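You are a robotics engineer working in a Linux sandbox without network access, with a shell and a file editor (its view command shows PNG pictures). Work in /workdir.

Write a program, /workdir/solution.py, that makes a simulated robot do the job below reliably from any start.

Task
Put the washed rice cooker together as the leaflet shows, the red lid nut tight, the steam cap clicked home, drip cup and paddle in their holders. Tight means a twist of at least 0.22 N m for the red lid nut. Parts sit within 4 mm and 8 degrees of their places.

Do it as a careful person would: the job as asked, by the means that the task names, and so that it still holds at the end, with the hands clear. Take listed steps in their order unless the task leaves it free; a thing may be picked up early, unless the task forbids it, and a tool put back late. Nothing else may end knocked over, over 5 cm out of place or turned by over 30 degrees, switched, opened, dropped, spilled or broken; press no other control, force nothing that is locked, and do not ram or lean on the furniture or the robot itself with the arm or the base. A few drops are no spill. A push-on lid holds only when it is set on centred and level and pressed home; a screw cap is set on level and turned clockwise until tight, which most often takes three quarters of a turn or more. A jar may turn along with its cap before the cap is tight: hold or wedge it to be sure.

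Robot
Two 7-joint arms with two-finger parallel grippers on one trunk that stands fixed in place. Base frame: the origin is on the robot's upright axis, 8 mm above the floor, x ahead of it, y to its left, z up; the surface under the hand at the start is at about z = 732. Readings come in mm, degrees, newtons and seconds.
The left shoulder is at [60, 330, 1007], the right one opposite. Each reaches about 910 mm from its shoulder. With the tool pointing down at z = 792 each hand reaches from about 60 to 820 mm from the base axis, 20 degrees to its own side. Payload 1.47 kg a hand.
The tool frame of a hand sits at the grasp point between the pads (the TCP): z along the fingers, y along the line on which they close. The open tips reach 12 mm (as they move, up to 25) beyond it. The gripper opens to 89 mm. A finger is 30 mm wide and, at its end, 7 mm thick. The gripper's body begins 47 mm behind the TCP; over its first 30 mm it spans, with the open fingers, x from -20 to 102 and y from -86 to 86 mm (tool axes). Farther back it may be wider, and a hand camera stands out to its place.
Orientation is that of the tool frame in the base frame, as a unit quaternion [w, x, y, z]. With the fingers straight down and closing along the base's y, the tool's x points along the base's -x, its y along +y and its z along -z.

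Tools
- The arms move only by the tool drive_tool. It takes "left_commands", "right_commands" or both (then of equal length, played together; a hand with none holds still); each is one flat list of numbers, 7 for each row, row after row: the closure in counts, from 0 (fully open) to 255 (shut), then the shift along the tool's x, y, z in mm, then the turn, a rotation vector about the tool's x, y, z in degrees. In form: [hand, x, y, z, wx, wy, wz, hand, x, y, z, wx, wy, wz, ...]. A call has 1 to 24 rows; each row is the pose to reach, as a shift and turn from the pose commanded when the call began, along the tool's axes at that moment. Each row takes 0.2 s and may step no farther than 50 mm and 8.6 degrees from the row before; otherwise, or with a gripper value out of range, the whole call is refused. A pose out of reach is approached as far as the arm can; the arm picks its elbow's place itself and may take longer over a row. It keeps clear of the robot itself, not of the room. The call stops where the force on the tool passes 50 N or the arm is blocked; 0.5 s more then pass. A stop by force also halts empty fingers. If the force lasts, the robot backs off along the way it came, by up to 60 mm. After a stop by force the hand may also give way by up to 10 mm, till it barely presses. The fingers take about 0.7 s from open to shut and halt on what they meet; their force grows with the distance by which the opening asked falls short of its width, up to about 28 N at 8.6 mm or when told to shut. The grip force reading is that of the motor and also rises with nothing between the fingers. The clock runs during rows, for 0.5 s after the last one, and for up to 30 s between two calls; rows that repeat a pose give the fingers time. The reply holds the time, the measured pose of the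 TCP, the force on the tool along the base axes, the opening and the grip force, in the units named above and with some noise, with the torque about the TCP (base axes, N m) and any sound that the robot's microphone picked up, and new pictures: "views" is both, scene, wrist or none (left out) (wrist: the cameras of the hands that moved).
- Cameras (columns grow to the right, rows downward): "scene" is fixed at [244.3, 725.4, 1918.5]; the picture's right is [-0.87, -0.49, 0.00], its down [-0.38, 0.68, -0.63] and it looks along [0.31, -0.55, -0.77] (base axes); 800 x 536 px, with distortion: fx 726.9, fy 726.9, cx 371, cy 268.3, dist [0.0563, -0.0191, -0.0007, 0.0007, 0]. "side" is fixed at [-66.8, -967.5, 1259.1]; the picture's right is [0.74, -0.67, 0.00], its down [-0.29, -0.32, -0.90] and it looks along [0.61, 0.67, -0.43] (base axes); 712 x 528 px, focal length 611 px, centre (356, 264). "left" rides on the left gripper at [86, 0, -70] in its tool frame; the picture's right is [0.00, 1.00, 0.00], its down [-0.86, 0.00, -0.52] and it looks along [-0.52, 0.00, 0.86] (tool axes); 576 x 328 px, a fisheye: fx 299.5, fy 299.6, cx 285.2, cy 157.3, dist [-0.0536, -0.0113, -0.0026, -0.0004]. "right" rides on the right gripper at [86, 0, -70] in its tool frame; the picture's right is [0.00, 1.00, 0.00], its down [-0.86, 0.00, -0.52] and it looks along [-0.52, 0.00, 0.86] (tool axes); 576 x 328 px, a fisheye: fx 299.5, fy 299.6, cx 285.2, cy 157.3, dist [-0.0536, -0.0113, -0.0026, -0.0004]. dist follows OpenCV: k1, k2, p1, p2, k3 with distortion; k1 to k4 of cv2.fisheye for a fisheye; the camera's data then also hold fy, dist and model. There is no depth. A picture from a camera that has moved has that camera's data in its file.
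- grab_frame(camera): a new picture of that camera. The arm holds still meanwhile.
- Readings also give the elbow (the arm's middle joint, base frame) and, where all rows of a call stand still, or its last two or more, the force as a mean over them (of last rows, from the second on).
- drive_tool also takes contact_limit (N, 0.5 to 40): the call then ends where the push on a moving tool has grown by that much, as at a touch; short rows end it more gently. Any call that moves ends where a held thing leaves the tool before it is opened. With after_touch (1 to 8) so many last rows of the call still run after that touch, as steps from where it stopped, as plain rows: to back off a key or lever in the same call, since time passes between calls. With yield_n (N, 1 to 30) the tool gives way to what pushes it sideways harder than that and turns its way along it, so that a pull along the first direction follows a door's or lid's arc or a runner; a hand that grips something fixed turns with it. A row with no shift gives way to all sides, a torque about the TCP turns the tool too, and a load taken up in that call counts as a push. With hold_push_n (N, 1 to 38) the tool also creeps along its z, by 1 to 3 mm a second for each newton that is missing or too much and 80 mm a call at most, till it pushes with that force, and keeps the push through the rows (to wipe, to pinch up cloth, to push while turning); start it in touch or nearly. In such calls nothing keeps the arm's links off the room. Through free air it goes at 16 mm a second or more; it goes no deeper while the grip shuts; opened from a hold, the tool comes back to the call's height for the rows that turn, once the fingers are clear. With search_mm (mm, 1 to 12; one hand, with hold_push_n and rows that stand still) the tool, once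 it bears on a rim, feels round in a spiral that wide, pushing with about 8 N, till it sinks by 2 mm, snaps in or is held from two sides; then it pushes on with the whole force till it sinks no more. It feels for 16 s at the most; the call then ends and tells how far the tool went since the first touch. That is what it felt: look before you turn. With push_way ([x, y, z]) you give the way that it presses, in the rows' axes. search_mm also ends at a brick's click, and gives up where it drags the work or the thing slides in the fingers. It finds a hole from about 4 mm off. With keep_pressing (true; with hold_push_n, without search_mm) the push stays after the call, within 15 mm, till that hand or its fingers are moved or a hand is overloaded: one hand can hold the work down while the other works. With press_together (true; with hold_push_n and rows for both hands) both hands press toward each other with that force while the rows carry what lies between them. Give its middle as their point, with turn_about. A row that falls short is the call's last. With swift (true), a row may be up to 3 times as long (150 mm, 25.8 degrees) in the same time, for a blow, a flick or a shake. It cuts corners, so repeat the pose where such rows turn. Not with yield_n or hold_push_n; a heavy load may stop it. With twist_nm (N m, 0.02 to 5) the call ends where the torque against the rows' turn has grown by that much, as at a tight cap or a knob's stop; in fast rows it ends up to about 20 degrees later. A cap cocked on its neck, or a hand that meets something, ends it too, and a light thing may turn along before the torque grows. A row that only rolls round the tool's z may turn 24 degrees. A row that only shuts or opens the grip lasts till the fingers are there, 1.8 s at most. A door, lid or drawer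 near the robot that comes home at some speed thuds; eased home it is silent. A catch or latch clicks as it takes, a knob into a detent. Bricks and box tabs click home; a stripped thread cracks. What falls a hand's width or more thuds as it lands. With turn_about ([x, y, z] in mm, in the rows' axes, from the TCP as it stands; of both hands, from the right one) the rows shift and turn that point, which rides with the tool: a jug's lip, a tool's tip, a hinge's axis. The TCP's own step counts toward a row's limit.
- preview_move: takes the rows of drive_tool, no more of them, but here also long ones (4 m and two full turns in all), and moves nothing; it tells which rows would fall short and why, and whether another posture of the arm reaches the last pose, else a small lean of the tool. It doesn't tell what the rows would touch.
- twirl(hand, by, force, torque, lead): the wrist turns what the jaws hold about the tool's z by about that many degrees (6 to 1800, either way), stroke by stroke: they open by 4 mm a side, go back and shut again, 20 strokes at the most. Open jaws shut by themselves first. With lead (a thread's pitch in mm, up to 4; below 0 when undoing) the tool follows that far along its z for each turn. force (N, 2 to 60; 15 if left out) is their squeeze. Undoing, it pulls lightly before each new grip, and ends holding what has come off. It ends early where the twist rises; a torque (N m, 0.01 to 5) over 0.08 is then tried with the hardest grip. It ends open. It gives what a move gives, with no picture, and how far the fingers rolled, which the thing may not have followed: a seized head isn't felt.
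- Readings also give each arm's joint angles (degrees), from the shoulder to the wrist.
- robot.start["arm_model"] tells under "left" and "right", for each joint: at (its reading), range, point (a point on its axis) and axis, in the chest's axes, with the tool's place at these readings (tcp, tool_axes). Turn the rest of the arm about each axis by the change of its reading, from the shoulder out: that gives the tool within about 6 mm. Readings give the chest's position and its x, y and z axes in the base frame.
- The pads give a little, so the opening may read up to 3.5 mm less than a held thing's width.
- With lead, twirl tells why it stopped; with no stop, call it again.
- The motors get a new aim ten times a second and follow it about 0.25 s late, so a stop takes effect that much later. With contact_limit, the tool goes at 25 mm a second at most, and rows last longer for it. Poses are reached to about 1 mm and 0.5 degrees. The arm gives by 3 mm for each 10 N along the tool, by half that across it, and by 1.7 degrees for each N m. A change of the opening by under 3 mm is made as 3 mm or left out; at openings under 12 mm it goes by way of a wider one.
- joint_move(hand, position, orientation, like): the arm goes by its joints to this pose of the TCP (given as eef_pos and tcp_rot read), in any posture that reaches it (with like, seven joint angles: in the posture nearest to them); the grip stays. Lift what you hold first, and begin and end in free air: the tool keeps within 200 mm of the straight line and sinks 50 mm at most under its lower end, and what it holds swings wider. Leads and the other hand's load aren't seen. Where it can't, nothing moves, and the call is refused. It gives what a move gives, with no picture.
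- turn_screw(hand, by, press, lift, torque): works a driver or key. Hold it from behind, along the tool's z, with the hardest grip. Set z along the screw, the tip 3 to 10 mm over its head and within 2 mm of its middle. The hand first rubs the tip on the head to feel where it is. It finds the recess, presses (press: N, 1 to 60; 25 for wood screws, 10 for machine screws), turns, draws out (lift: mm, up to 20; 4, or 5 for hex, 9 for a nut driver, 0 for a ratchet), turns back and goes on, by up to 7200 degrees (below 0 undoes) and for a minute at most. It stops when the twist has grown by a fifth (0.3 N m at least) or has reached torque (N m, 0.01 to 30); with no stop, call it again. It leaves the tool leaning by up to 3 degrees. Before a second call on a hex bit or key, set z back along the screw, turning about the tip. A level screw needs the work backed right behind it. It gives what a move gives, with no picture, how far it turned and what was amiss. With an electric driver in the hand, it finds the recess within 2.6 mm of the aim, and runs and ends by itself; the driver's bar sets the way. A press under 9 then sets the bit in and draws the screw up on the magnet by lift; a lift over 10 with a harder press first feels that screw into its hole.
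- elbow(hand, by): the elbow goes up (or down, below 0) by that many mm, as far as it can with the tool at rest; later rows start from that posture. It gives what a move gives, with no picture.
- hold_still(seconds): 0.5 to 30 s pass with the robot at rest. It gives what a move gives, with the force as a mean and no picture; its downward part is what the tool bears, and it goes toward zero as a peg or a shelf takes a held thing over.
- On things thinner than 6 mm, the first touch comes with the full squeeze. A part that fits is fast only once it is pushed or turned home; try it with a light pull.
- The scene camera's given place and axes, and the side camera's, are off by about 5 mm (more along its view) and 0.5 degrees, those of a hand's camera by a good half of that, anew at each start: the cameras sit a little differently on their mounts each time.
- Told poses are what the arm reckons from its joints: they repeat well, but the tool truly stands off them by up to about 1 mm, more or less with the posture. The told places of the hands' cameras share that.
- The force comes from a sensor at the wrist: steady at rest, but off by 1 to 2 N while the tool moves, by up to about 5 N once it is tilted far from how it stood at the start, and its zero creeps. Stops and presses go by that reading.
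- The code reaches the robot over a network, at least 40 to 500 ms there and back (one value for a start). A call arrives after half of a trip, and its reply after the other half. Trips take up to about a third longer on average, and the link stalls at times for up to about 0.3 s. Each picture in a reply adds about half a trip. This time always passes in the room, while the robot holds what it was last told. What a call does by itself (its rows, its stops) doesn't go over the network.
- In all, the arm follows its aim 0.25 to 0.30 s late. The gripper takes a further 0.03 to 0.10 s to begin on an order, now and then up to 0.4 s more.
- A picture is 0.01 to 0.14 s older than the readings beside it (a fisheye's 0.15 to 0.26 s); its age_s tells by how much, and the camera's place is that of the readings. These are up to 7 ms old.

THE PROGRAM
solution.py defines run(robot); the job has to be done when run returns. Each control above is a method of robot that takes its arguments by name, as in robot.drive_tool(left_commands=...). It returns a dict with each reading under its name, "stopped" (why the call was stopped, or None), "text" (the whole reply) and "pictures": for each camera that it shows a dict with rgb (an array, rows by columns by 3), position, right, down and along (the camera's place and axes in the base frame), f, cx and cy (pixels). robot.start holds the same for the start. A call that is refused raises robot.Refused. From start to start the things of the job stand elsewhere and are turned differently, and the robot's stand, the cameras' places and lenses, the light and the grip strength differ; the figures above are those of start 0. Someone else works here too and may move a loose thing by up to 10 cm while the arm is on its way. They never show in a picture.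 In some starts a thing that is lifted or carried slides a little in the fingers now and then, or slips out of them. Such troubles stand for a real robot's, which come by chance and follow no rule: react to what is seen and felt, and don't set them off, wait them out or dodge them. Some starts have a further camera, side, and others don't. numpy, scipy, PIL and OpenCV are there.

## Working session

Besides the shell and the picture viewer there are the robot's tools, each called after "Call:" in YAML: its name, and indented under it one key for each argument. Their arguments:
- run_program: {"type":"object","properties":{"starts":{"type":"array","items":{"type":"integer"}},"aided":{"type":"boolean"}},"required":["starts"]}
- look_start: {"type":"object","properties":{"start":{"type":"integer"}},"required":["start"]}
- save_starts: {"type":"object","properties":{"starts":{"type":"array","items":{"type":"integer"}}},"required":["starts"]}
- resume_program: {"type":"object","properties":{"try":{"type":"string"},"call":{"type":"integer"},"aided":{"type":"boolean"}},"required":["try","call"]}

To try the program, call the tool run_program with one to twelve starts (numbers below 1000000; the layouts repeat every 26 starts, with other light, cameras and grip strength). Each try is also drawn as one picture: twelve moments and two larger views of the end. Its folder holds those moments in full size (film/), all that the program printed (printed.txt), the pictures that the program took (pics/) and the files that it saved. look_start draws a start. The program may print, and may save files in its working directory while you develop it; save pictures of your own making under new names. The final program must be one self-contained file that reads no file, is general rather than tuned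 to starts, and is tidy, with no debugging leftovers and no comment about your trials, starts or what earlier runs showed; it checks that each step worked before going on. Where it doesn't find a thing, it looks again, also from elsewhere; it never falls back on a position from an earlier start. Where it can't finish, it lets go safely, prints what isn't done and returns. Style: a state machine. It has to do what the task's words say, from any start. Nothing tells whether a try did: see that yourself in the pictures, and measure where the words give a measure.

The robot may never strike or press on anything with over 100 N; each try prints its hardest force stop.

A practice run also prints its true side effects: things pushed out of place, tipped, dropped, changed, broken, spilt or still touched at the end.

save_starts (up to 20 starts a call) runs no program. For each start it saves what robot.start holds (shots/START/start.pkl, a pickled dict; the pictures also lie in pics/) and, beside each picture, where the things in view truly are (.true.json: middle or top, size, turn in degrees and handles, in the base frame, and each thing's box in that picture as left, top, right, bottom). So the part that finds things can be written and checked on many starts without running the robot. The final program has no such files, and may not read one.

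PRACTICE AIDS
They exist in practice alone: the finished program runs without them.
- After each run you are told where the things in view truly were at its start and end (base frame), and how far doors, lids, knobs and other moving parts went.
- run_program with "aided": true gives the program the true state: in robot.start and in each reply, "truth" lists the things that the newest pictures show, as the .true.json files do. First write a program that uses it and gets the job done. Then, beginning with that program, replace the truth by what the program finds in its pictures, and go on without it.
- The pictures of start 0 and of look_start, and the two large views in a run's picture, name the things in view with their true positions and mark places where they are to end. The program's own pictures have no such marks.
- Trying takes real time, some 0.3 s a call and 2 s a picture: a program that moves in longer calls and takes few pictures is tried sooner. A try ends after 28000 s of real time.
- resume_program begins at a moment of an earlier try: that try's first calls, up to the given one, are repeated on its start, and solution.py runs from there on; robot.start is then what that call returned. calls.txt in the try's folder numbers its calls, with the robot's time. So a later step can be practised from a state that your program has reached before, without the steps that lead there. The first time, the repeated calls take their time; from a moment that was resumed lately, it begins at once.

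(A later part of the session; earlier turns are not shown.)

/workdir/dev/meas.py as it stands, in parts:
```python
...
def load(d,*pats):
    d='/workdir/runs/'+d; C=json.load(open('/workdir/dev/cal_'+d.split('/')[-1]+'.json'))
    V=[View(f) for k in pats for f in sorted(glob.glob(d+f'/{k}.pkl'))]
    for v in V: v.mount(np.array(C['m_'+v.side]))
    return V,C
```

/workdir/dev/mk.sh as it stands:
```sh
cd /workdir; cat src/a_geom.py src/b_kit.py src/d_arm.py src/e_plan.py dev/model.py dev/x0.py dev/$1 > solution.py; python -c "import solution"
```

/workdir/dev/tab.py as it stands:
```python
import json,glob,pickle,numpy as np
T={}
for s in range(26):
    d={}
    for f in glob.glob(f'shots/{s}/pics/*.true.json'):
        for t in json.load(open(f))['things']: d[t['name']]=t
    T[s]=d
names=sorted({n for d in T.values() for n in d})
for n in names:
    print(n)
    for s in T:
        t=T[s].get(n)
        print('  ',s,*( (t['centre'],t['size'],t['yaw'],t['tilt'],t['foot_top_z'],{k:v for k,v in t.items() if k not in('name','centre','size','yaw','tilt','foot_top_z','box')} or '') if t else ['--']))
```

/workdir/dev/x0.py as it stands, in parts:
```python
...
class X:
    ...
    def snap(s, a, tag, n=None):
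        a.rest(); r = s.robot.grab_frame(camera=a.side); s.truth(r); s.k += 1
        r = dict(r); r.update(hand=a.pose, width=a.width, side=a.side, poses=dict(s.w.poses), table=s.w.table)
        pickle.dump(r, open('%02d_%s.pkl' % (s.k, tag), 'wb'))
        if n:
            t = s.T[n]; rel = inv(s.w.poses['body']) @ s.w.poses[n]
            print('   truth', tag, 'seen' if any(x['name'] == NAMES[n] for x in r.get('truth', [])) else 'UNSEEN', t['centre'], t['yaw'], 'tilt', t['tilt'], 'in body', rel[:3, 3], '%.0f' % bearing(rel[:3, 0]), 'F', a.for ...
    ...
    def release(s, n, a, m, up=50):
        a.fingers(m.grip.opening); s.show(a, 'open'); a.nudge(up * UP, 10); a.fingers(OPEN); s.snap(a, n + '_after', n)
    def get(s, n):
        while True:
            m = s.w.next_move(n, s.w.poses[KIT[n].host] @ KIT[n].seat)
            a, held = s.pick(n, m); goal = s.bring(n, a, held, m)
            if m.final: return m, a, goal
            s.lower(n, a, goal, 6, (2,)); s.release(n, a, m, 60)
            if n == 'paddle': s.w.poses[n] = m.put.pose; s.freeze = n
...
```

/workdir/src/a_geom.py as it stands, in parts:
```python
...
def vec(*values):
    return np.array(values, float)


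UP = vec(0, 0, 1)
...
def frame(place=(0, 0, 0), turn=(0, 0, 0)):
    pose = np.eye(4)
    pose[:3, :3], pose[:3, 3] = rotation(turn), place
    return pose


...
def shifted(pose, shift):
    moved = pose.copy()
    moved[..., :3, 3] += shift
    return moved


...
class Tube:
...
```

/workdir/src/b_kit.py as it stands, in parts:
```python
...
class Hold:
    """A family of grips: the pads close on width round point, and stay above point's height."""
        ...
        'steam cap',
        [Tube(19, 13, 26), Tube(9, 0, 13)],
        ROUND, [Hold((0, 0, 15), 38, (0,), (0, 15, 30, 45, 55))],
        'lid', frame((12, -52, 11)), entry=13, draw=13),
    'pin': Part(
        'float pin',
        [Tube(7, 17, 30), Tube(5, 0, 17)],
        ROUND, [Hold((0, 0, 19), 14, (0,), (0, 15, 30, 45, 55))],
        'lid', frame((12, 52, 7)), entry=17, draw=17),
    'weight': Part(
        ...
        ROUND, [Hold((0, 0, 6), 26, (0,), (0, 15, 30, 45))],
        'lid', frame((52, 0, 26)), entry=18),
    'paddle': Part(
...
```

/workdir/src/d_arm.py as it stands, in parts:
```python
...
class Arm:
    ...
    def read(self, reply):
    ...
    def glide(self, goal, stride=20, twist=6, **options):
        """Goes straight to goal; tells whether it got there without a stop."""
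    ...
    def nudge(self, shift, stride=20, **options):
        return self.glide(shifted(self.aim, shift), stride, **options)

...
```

View /workdir/dev/a.png

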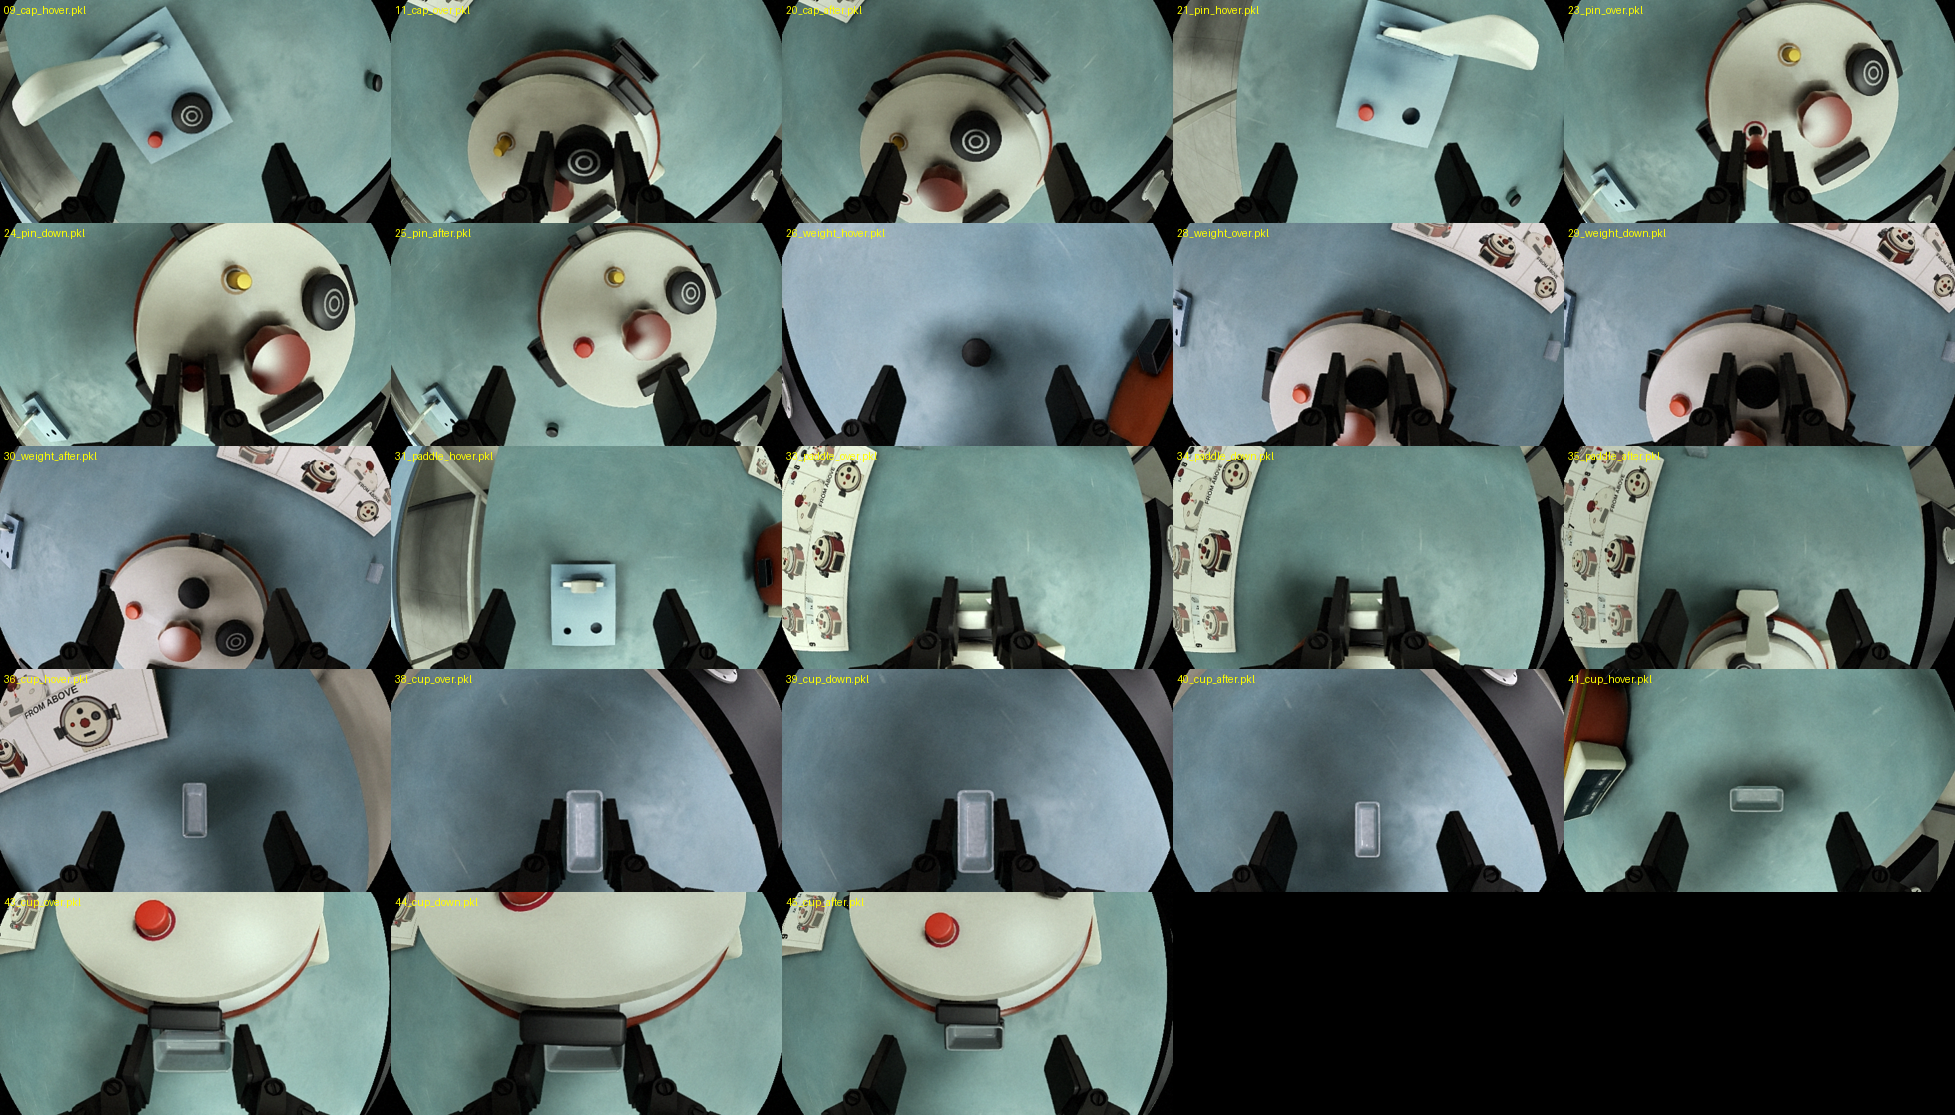

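```bash
cd /workdir; python - <<'E'
s=open('src/b_kit.py').read()
s=s.replace("[Tube(7, 17, 30), Tube(5, 0, 17)]","[Tube(7, 20, 30), Tube(4.5, 0, 20)]").replace("Hold((0, 0, 19), 14","Hold((0, 0, 21), 14").replace("frame((12, 52, 7)), entry=17","frame((12, 52, 4)), entry=20")
s=s.replace("[Tube(19, 13, 26), Tube(9, 0, 13)]","[Tube(19, 12, 26), Tube(8, 0, 12)]").replace("frame((12, -52, 11)), entry=13, draw=13","frame((12, -52, 12)), entry=12, draw=12")
s=s.replace("frame((52, 0, 26)), entry=18","frame((52, 0, 28)), entry=16")
open('src/b_kit.py','w').write(s)
E
cat > dev/x4.py <<'E'
def probe(x, n):
    m, a, goal = x.get(n); B = x.w.poses['body'][:3, :3]
    for k in range(2): a.glide(shifted(goal, -25 * UP), 4, contact_limit=3)
    top = a.pose[2, 3] - goal[2, 3]; print('  first', top)
    for d in [(0, 0), (0, 1.5), (1.5, 0), (-1.5, 0), (0, -1.5), (0, 3), (1.5, 2), (-1.5, 2), (3, 0), (-3, 0), (3, 2), (-3, 2), (0, 4.5)]:
        if a.pose[2, 3] - goal[2, 3] < 28: break
        g = shifted(goal, B @ vec(*d, top + 2)); a.glide(g); a.glide(shifted(g, -12 * UP), 3, contact_limit=3); print('  peck', d, B.T @ (a.pose - goal)[:3, 3])
    for k in range(2): a.nudge(-60 * UP, 4, contact_limit=3 + 2 * k); print('  floor', B.T @ (a.pose - goal)[:3, 3])
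    x.snap(a, n + '_down', n)
    a.nudge(4 * UP); g = a.aim.copy()
    for d in ((1, 0, 0), (-1, 0, 0), (0, 1, 0), (0, -1, 0)):
        f0 = a.force.copy()
        for k in range(1, 9):
            a.glide(shifted(g, B @ vec(*d) * .8 * k))
            if abs((a.force - f0) @ B @ d) > 1.2: break
        print('  side', d, B.T @ (a.pose - goal)[:3, 3], B.T @ (a.force - f0)); x.snap(a, n + '_side', n); a.glide(g)
    a.nudge(-10 * UP, 4, contact_limit=3)
    x.release(n, a, m, 70)
def run(robot):
    x = X(robot)
    for n in ('paddle', 'cup'):
        try: probe(x, n)
        except Trouble as e: print(e)
    print('-' * 2600)
E
bash dev/mk.sh x4.py; python dev/tab.py | grep -A2 -E "body|paddle"
```

```text
rice cooker body
   0 [669.0, -189.0, 806.0] [281.0, 231.0, 149.0] -95.0 0 [732.0, 881.0] 
   1 [704.0, -98.0, 819.0] [281.0, 231.0, 149.0] -90.0 0 [744.0, 893.0] 
--
rice paddle
   0 [606.0, 301.0, 819.0] [56.0, 10.0, 165.0] -87.0 1 [737.0, 902.0] 
   1 [691.0, 388.0, 832.0] [56.0, 10.0, 165.0] -108.0 1 [749.0, 915.0] 
```

Call:
run_program:
  starts: [7,11,23]
  aided: true

```text
start 7: the program crashed; ended at 19 s after 13 calls; force stops 0; side effects: rc paddle is still touched; picture: runs/013_start7/film.png
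truly, at the start (base frame, mm): rice cooker body middle [645.0, -172.0, 817.0], turned -94.0 degrees; inner pot middle [867.0, 114.0, 798.0], turned -84.0 degrees; steaming insert middle [650.0, 65.0, 773.0], turned -97.0 degrees; grey sealing gasket middle [569.0, -431.0, 749.0], turned -99.0 degrees; steel pressure plate middle [794.0, -452.0, 769.0], turned -100.0 degrees; cream lid shell middle [540.0, -635.0, 762.0], turned -97.0 degrees; pressure weight middle [687.0, 187.0, 755.0], turned -84.0 degrees; red float pin middle [603.0, 322.0, 762.0], turned -79.0 degrees; drip cup middle [678.0, -625.0, 766.0], turned -74.0 degrees; rice paddle middle [680.0, 312.0, 830.0], turned -79.0 degrees; red lid nut middle [521.0, 90.0, 754.0], turned -131.0 degrees; black steam cap middle [617.0, 279.0, 765.0], turned -79.0 degrees
truly, at the end (base frame, mm): rice cooker body middle [645.0, -172.0, 817.0], turned -94.0 degrees; inner pot middle [867.0, 114.0, 798.0], turned -84.0 degrees; steaming insert middle [650.0, 65.0, 773.0], turned -97.0 degrees; grey sealing gasket middle [569.0, -431.0, 749.0], turned -99.0 degrees; steel pressure plate middle [794.0, -452.0, 769.0], turned -100.0 degrees; cream lid shell middle [540.0, -635.0, 762.0], turned -97.0 degrees; pressure weight middle [687.0, 187.0, 755.0], turned -84.0 degrees; red float pin middle [603.0, 322.0, 762.0], turned -79.0 degrees; drip cup middle [678.0, -625.0, 766.0], turned -74.0 degrees; rice paddle middle [679.0, 312.0, 921.0], turned -79.0 degrees; red lid nut middle [521.0, 90.0, 754.0], turned -131.0 degrees; black steam cap middle [616.0, 279.0, 765.0], turned -79.0 degrees; draining block middle [647.0, 306.0, 763.0], turned -79.0 degrees
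  way [[400.0, -460.0, 1080.0]]
paddle left lean 45 [  -1.3   17.6   -1.2  119.2 -103.9    6.   -69.6] [ 34.7  13.    0.5 144.8 -65.1  51.1 151. ]
  way [[639.0, 304.0, 943.0]]
   truth paddle_hover seen [680.0, 312.0, 830.0] -79.0 tilt 1 in body [ -7.3 487.8   5. ] 15 F [ 0.   0.3 -0.1] T [-0.02, -0.01, -0.02] w 88.8
  down [656.2 307.3 880.2] F [0.  0.3 0. ] w 34.5 
  shut [656.1 307.3 880.2] F [0.  0.4 0. ] w 20.4 
  lift [656.2 307.5 931.7] F [-0.2  0.  -0.3] w 20.4 
   truth paddle_held seen [680.0, 312.0, 882.0] -79.0 tilt 1 in body [ -7.3 487.8  57. ] 15 F [-0.2  0.1 -0.5] T [-0.01, -0.03, -0.01] w 20.4
   in hand shift [ 0.4 -0.3  0.1]
  way [[656.0, 308.0, 972.0], [416.0, 238.0, 860.0], [416.0, 238.0, 820.0]]
Traceback (most recent call last):
  File "solution.py", line 655, in run
    try: probe(x, n)
         ~~~~~^^^^^^
  File "solution.py", line 635, in probe
    m, a, goal = x.get(n); B = x.w.poses['body'][:3, :3]
                 ~~~~~^^^
  File "solution.py", line 628, in get
    a, held = s.pick(n, m); goal = s.bring(n, a, held, m)
                                   ~~~~~~~^^^^^^^^^^^^^^^
  File "solution.py", line 615, in bring
    s.travel(a, hover, m.put.joints, (n, held)); a.settle(hover, held[:3, 3]); s.snap(a, n + '_over', n)
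    ~~~~~~~~^^^^^^^^^^^^^^^^^^^^^^^^^^^^^^^^^^^
  File "solution.py", line 588, in travel
    a.swing(p, q)
    ~~~~~~~^^^^^^
  File "solution.py", line 357, in swing
    self.read(self.robot.joint_move(hand=self.side, position=pose[:3, 3].tolist(),
              ~~~~~~~~~~~~~~~~~~~~~^^^^^^^^^^^^^^^^^^^^^^^^^^^^^^^^^^^^^^^^^^^^^^^
Refused: it found no way there; nothing moved

start 11: the program crashed; ended at 23 s after 19 calls; force stops 0; side effects: rc paddle is still touched; picture: runs/013_start11/film.png
truly, at the start (base frame, mm): rice cooker body middle [675.0, -224.0, 816.0], turned -98.0 degrees; inner pot middle [840.0, 33.0, 798.0], turned -100.0 degrees; steaming insert middle [632.0, 19.0, 773.0], turned -101.0 degrees; grey sealing gasket middle [589.0, -477.0, 749.0], turned -106.0 degrees; steel pressure plate middle [798.0, -519.0, 768.0], turned -102.0 degrees; cream lid shell middle [549.0, -689.0, 762.0], turned -107.0 degrees; pressure weight middle [679.0, 127.0, 755.0], turned -97.0 degrees; red float pin middle [575.0, 287.0, 762.0], turned -75.0 degrees; drip cup middle [775.0, -652.0, 766.0], turned -71.0 degrees; rice paddle middle [652.0, 281.0, 829.0], turned -75.0 degrees; red lid nut middle [513.0, 125.0, 754.0], turned -64.0 degrees; black steam cap middle [591.0, 245.0, 765.0], turned -75.0 degrees; draining block middle [620.0, 273.0, 763.0], turned -75.0 degrees
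truly, at the end (base frame, mm): rice cooker body middle [675.0, -224.0, 816.0], turned -98.0 degrees; inner pot middle [840.0, 33.0, 798.0], turned -100.0 degrees; steaming insert middle [632.0, 19.0, 773.0], turned -101.0 degrees; grey sealing gasket middle [589.0, -477.0, 749.0], turned -106.0 degrees; steel pressure plate middle [798.0, -519.0, 768.0], turned -102.0 degrees; cream lid shell middle [549.0, -689.0, 762.0], turned -107.0 degrees; pressure weight middle [679.0, 127.0, 755.0], turned -97.0 degrees; red float pin middle [575.0, 287.0, 762.0], turned -75.0 degrees; drip cup middle [775.0, -652.0, 766.0], turned -71.0 degrees; rice paddle middle [652.0, 282.0, 921.0], turned -75.0 degrees; red lid nut middle [513.0, 125.0, 754.0], turned -64.0 degrees; black steam cap middle [591.0, 245.0, 765.0], turned -75.0 degrees; draining block middle [620.0, 273.0, 763.0], turned -75.0 degrees
  way [[400.0, 460.0, 1080.0]]
paddle right lean 65 [ 52.6  59.4  -1.9  61.6 -89.9  31.9 -71.1] [-26.2  44.4   1.   79.9  59.3  89.   52.3]
  way [[606.0, 269.0, 931.0]]
   truth paddle_hover seen [652.0, 281.0, 829.0] -75.0 tilt 1 in body [-101.6  499.4    5. ] 23 F [-0.5  0.7  1.1] T [-0.1, 0.1, -0.1] w 88.8
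  down [628.2 274.6 874.7] F [0.  0.4 1.3] w 33.9 
  shut [628.3 274.3 875.5] F [-0.1  0.2  1. ] w 20.4 
  lift [627.6 274.8 927.3] F [-0.4  0.4  0.7] w 20.4 
   truth paddle_held seen [652.0, 281.0, 881.0] -75.0 tilt 1 in body [-101.6  499.4   57. ] 23 F [-0.3  0.2  0.9] T [-0.06, 0.13, -0.03] w 20.4
   in hand shift [ 1.  -0.2  0.5]
  way [[628.0, 275.0, 967.0], [650.0, -380.0, 1224.0], [662.0, -381.0, 954.0]]
Traceback (most recent call last):
  File "solution.py", line 655, in run
    try: probe(x, n)
         ~~~~~^^^^^^
  File "solution.py", line 635, in probe
    m, a, goal = x.get(n); B = x.w.poses['body'][:3, :3]
                 ~~~~~^^^
  File "solution.py", line 628, in get
    a, held = s.pick(n, m); goal = s.bring(n, a, held, m)
                                   ~~~~~~~^^^^^^^^^^^^^^^
  File "solution.py", line 615, in bring
    s.travel(a, hover, m.put.joints, (n, held)); a.settle(hover, held[:3, 3]); s.snap(a, n + '_over', n)
    ~~~~~~~~^^^^^^^^^^^^^^^^^^^^^^^^^^^^^^^^^^^
  File "solution.py", line 588, in travel
    a.swing(p, q)
    ~~~~~~~^^^^^^
  File "solution.py", line 357, in swing
    self.read(self.robot.joint_move(hand=self.side, position=pose[:3, 3].tolist(),
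              ~~~~~~~~~~~~~~~~~~~~~^^^^^^^^^^^^^^^^^^^^^^^^^^^^^^^^^^^^^^^^^^^^^^^
Refused: it found no way there; nothing moved

start 23: the program ran to its end; ended at 182 s after 162 calls; force stops 0; side effects: none; picture: runs/013_start23/film.png
truly, at the start (base frame, mm): rice cooker body middle [679.0, -32.0, 818.0], turned -85.0 degrees; inner pot middle [917.0, 228.0, 800.0], turned -57.0 degrees; steaming insert middle [524.0, 192.0, 775.0], turned -96.0 degrees; grey sealing gasket middle [581.0, -308.0, 751.0], turned -91.0 degrees; steel pressure plate middle [887.0, -272.0, 770.0], turned -85.0 degrees; cream lid shell middle [706.0, -535.0, 764.0], turned -95.0 degrees; pressure weight middle [665.0, 384.0, 757.0], turned -76.0 degrees; red float pin middle [479.0, 455.0, 764.0], turned -87.0 degrees; drip cup middle [845.0, -442.0, 768.0], turned -63.0 degrees; rice paddle middle [554.0, 434.0, 831.0], turned -87.0 degrees; red lid nut middle [657.0, 278.0, 756.0], turned -69.0 degrees; black steam cap middle [486.0, 411.0, 766.0], turned -87.0 degrees
truly, at the end (base frame, mm): rice cooker body middle [679.0, -32.0, 818.0], turned -85.0 degrees; inner pot middle [917.0, 228.0, 800.0], turned -57.0 degrees; steaming insert middle [524.0, 192.0, 775.0], turned -96.0 degrees; grey sealing gasket middle [581.0, -308.0, 751.0], turned -91.0 degrees; steel pressure plate middle [887.0, -272.0, 770.0], turned -85.0 degrees; cream lid shell middle [706.0, -535.0, 764.0], turned -95.0 degrees; pressure weight middle [665.0, 384.0, 757.0], turned -76.0 degrees; red float pin middle [479.0, 455.0, 764.0], turned -87.0 degrees; drip cup middle [676.0, 94.0, 818.0], turned -85.0 degrees; rice paddle middle [699.0, -161.0, 856.0],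 turned -175.0 degrees; red lid nut middle [657.0, 278.0, 756.0], turned -69.0 degrees; black steam cap middle [486.0, 411.0, 766.0], turned -87.0 degrees; draining block middle [520.0, 432.0, 765.0], turned -87.0 degrees
------------------------------------------------------------------------------------------------------------------------------------------------------------------------------------------------------------------------------------------------------------------------------------------------------------------------------------------------------------------------------------------------------------------------------------------------------------------------------------------------------------------------------------------------------------------------------------------------------------------------------------------------------------------------------------------------------------------------------------------------------------------------------------------------------------------------------------------------------------------------------------------------------------------------------------------------------------------------------------------------------------------------------------------------------------------------------------------------------------------------------------------------------------------------------------------------------------------------------------------------------------------------------------------------------------------------------------------------------------------------------------------------------------------------------------------------------------------------------------------------------------------------------------------------------------------------------------------------------------------------------------------------------------------------------------------------------------------------------------------------------------------------------------------------------------------------------------------------------------------------------------------------------------------------------------------------------------------------------------------------------------------------------------------------------------------------------------------------------------------------------------------------------------------------------------------------------------------------------------------------------------------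---------------------------------------------------------------------------------------------------------------------------------------------------------------------------------------------------------------------------------------------------------------------------------------------------------------------------------
```

```bash
cd /workdir; sed 's/stopped in row \([0-9]*\).*/ST/; s/truth //; s/ F \[.*\]//' runs/013_start23/printed.txt | grep -v '^--' | grep -v -E "^ +(way|lift|open|down)|hover" | cut -c1-170; cat runs/013_start23/calls.txt | grep -B1 joint | head -30 | paste -s
```

```text
paddle left lean 65 [-15.9  -1.6   0.3 150.3 159.7  34.9  11.4] [24.7 54.7  1.7 64.6 78.4 51.7 71.3]
  shut [529.5 432.2 877.6] w 20.4 
   paddle_held seen [553.0, 434.0, 883.0] -87.0 tilt 1 in body [-93.4 477.7  56. ] -2 w 20.4
   in hand shift [-0.5 -0.6 -0.7]
   paddle_over seen [699.0, -164.0, 911.0] -175.0 tilt 1 in body [  -0.1 -130.7   84. ] -90 w 20.4
   in hand shift [-0.5 -0.2 -0.2]
  first -5.10000000000025
  floor [ 0.4 -0.1 -5.1]
  floor [ 0.4 -0.8 -5.3]
   paddle_down seen [698.0, -162.0, 856.0] -175.0 tilt 1 in body [  -0.9 -128.7   30. ] -90 w 20.4
  side (1, 0, 0) [ 2.3 -0.2 -1.5] [-2.   0.2  0. ]
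   paddle_side seen [701.0, -162.0, 860.0] -175.0 tilt 0 in body [   2.1 -128.9   33. ] -90 w 20.4
  side (-1, 0, 0) [-3.2 -0.2 -1.2] [ 2.1 -0.4  0. ]
   paddle_side seen [696.0, -163.0, 860.0] -175.0 tilt 0 in body [  -3.  -129.5   34. ] -90 w 20.4
  side (0, 1, 0) [-0.3  1.9 -1.5] [-0.2 -1.5 -0.2]
   paddle_side seen [698.0, -161.0, 860.0] -175.0 tilt 1 in body [  -0.8 -127.7   33. ] -90 w 20.4
  side (0, -1, 0) [ 0.2 -5.7 -1. ] [0.2 1.4 0. ]
   paddle_side seen [699.0, -167.0, 860.0] -175.0 tilt 2 in body [  -0.3 -133.7   34. ] -90 w 20.4
   paddle_after seen [699.0, -161.0, 856.0] -175.0 tilt 0 in body [   0.2 -127.8   30. ] -90 w 88.8
cup right lean 30 [-12.7  63.6   1.4  54.8  26.9  40.8 -56.6] [ 36.7  19.6  -6.6 131.1 -72.4  -1.8  73.9]
  shut [ 842.1 -443.3  802.6] w 22.1 
   cup_held seen [845.0, -442.0, 783.0] -63.0 tilt 0 in body [ 121.1 -420.4   15. ] 22 w 22.1
   in hand shift [-0.  -0.2 -0.1]
   cup_over seen [479.0, 0.0, 817.0] -60.0 tilt 0 in body [-204.9   51.8   49. ] 25 w 22.1
   in hand shift [-0.9 -0.   0. ]
  lower [477.2  -1.8 802.5] w 22.1 ST
   off [ 0.  -0.4 -0.1]
   cup_down seen [479.0, 0.0, 768.0] -60.0 tilt 0 in body [-204.9   51.8    0. ] 25 w 22.1
   cup_after seen [480.0, 0.0, 768.0] -60.0 tilt 0 in body [-204.    51.7    0. ] 25 w 88.8
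cup left lean 0 [ 38.1  24.7   0.  113.   -0.   42.3 -21.8] [ 20.9  45.2   0.   72.6  -0.   62.2 -64. ]
  shut [479.6   0.  803.3] w 49.6 
   cup_held seen [480.0, 0.0, 782.0] -60.0 tilt 0 in body [-204.    51.7   14. ] 25 w 49.6
   in hand shift [-0.3 -0.2 -0.6]
   cup_over seen [677.0, 94.0, 852.0] -85.0 tilt 0 in body [  0.5 128.2  84. ] -0 w 49.6
   in hand shift [ 0.   0.2 -0.5]
  first 14.700000000000045
  floor [ 0.2 -0.1 14.7]
  floor [ 0.6 -0.3 14.7]
   cup_down seen [676.0, 94.0, 818.0] -85.0 tilt 0 in body [ -0.5 128.3  50. ] -0 w 49.6
  side (1, 0, 0) [ 1.7  0.  18.3] [-2.4  0.4  0.7]
   cup_side seen [678.0, 94.0, 821.0] -85.0 tilt 0 in body [  1.5 128.1  53. ] -0 w 49.6
  side (-1, 0, 0) [-1.3  0.6 19. ] [ 1.3 -0.3 -0.1]
   cup_side seen [675.0, 95.0, 822.0] -85.0 tilt 0 in body [ -1.4 129.4  54. ] -0 w 49.6
  side (0, 1, 0) [-0.3  1.3 18.8] [-0.3 -1.6  0.1]
   cup_side seen [676.0, 95.0, 822.0] -85.0 tilt 0 in body [ -0.4 129.3  54. ] -0 w 49.6
  side (0, -1, 0) [ 0.2 -2.  18.5] [0.3 1.4 0.2]
   cup_side seen [676.0, 92.0, 821.0] -85.0 tilt 0 in body [ -0.7 126.3  53. ] -0 w 49.6
   cup_after seen [676.0, 94.0, 818.0] -85.0 tilt 0 in body [ -0.5 128.3  50. ] -0 w 88.8
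1 4.6 s joint_move	2 8.8 s joint_move	--	16 24.3 s grab_frame	17 27.6 s joint_move	18 28.6 s joint_move	--	71 78.1 s grab_frame	72 81.8 s joint_move	73 84.6 s joint_move	--	92 103.0 s grab_frame	93 104.5 s joint_move	94 107.1 s joint_move	95 108.7 s joint_move	--	105 120.6 s grab_frame	106 123.0 s joint_move	107 125.8 s joint_move	--	116 135.9 s grab_frame	117 137.3 s joint_move	118 139.4 s joint_move	119 140.9 s joint_move
```

```bash
cd /workdir; cat > /tmp/z.py <<'E'
import pickle,cv2,numpy as np,glob
def crop(f,x,y,s=150):
    r=pickle.load(open(glob.glob('runs/'+f)[0],'rb')); im=list(r['pictures'].values())[0]['rgb']; im=(255*(im/255.)**.6).astype(np.uint8)
    k=480/s; return cv2.warpAffine(im,np.array([[k,0,240-k*x],[0,k,240-k*y]]),(480,480),flags=cv2.INTER_CUBIC)
T=[crop('009_start9/01*',285,150,110),crop('009_start9/02*',465,160,110),crop('012_start9/10*',285,225,170),crop('012_start9/20*',285,205,120),
crop('012_start9/23*',285,215,110),crop('012_start9/28*',285,225,130),crop('012_start9/21*',400,70,260),crop('013_start23/02*',285,150,330),
crop('008_start9/04*',455,50,110),crop('008_start9/14*',215,90,190),crop('012_start9/11*',355,85,110),crop('012_start9/36*',285,165,110)]
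cv2.imwrite('dev/a.png',np.vstack([np.hstack(T[i:i+4]) for i in(0,4,8)])[...,::-1])
E
python /tmp/z.py
```

```text
(no output)
```

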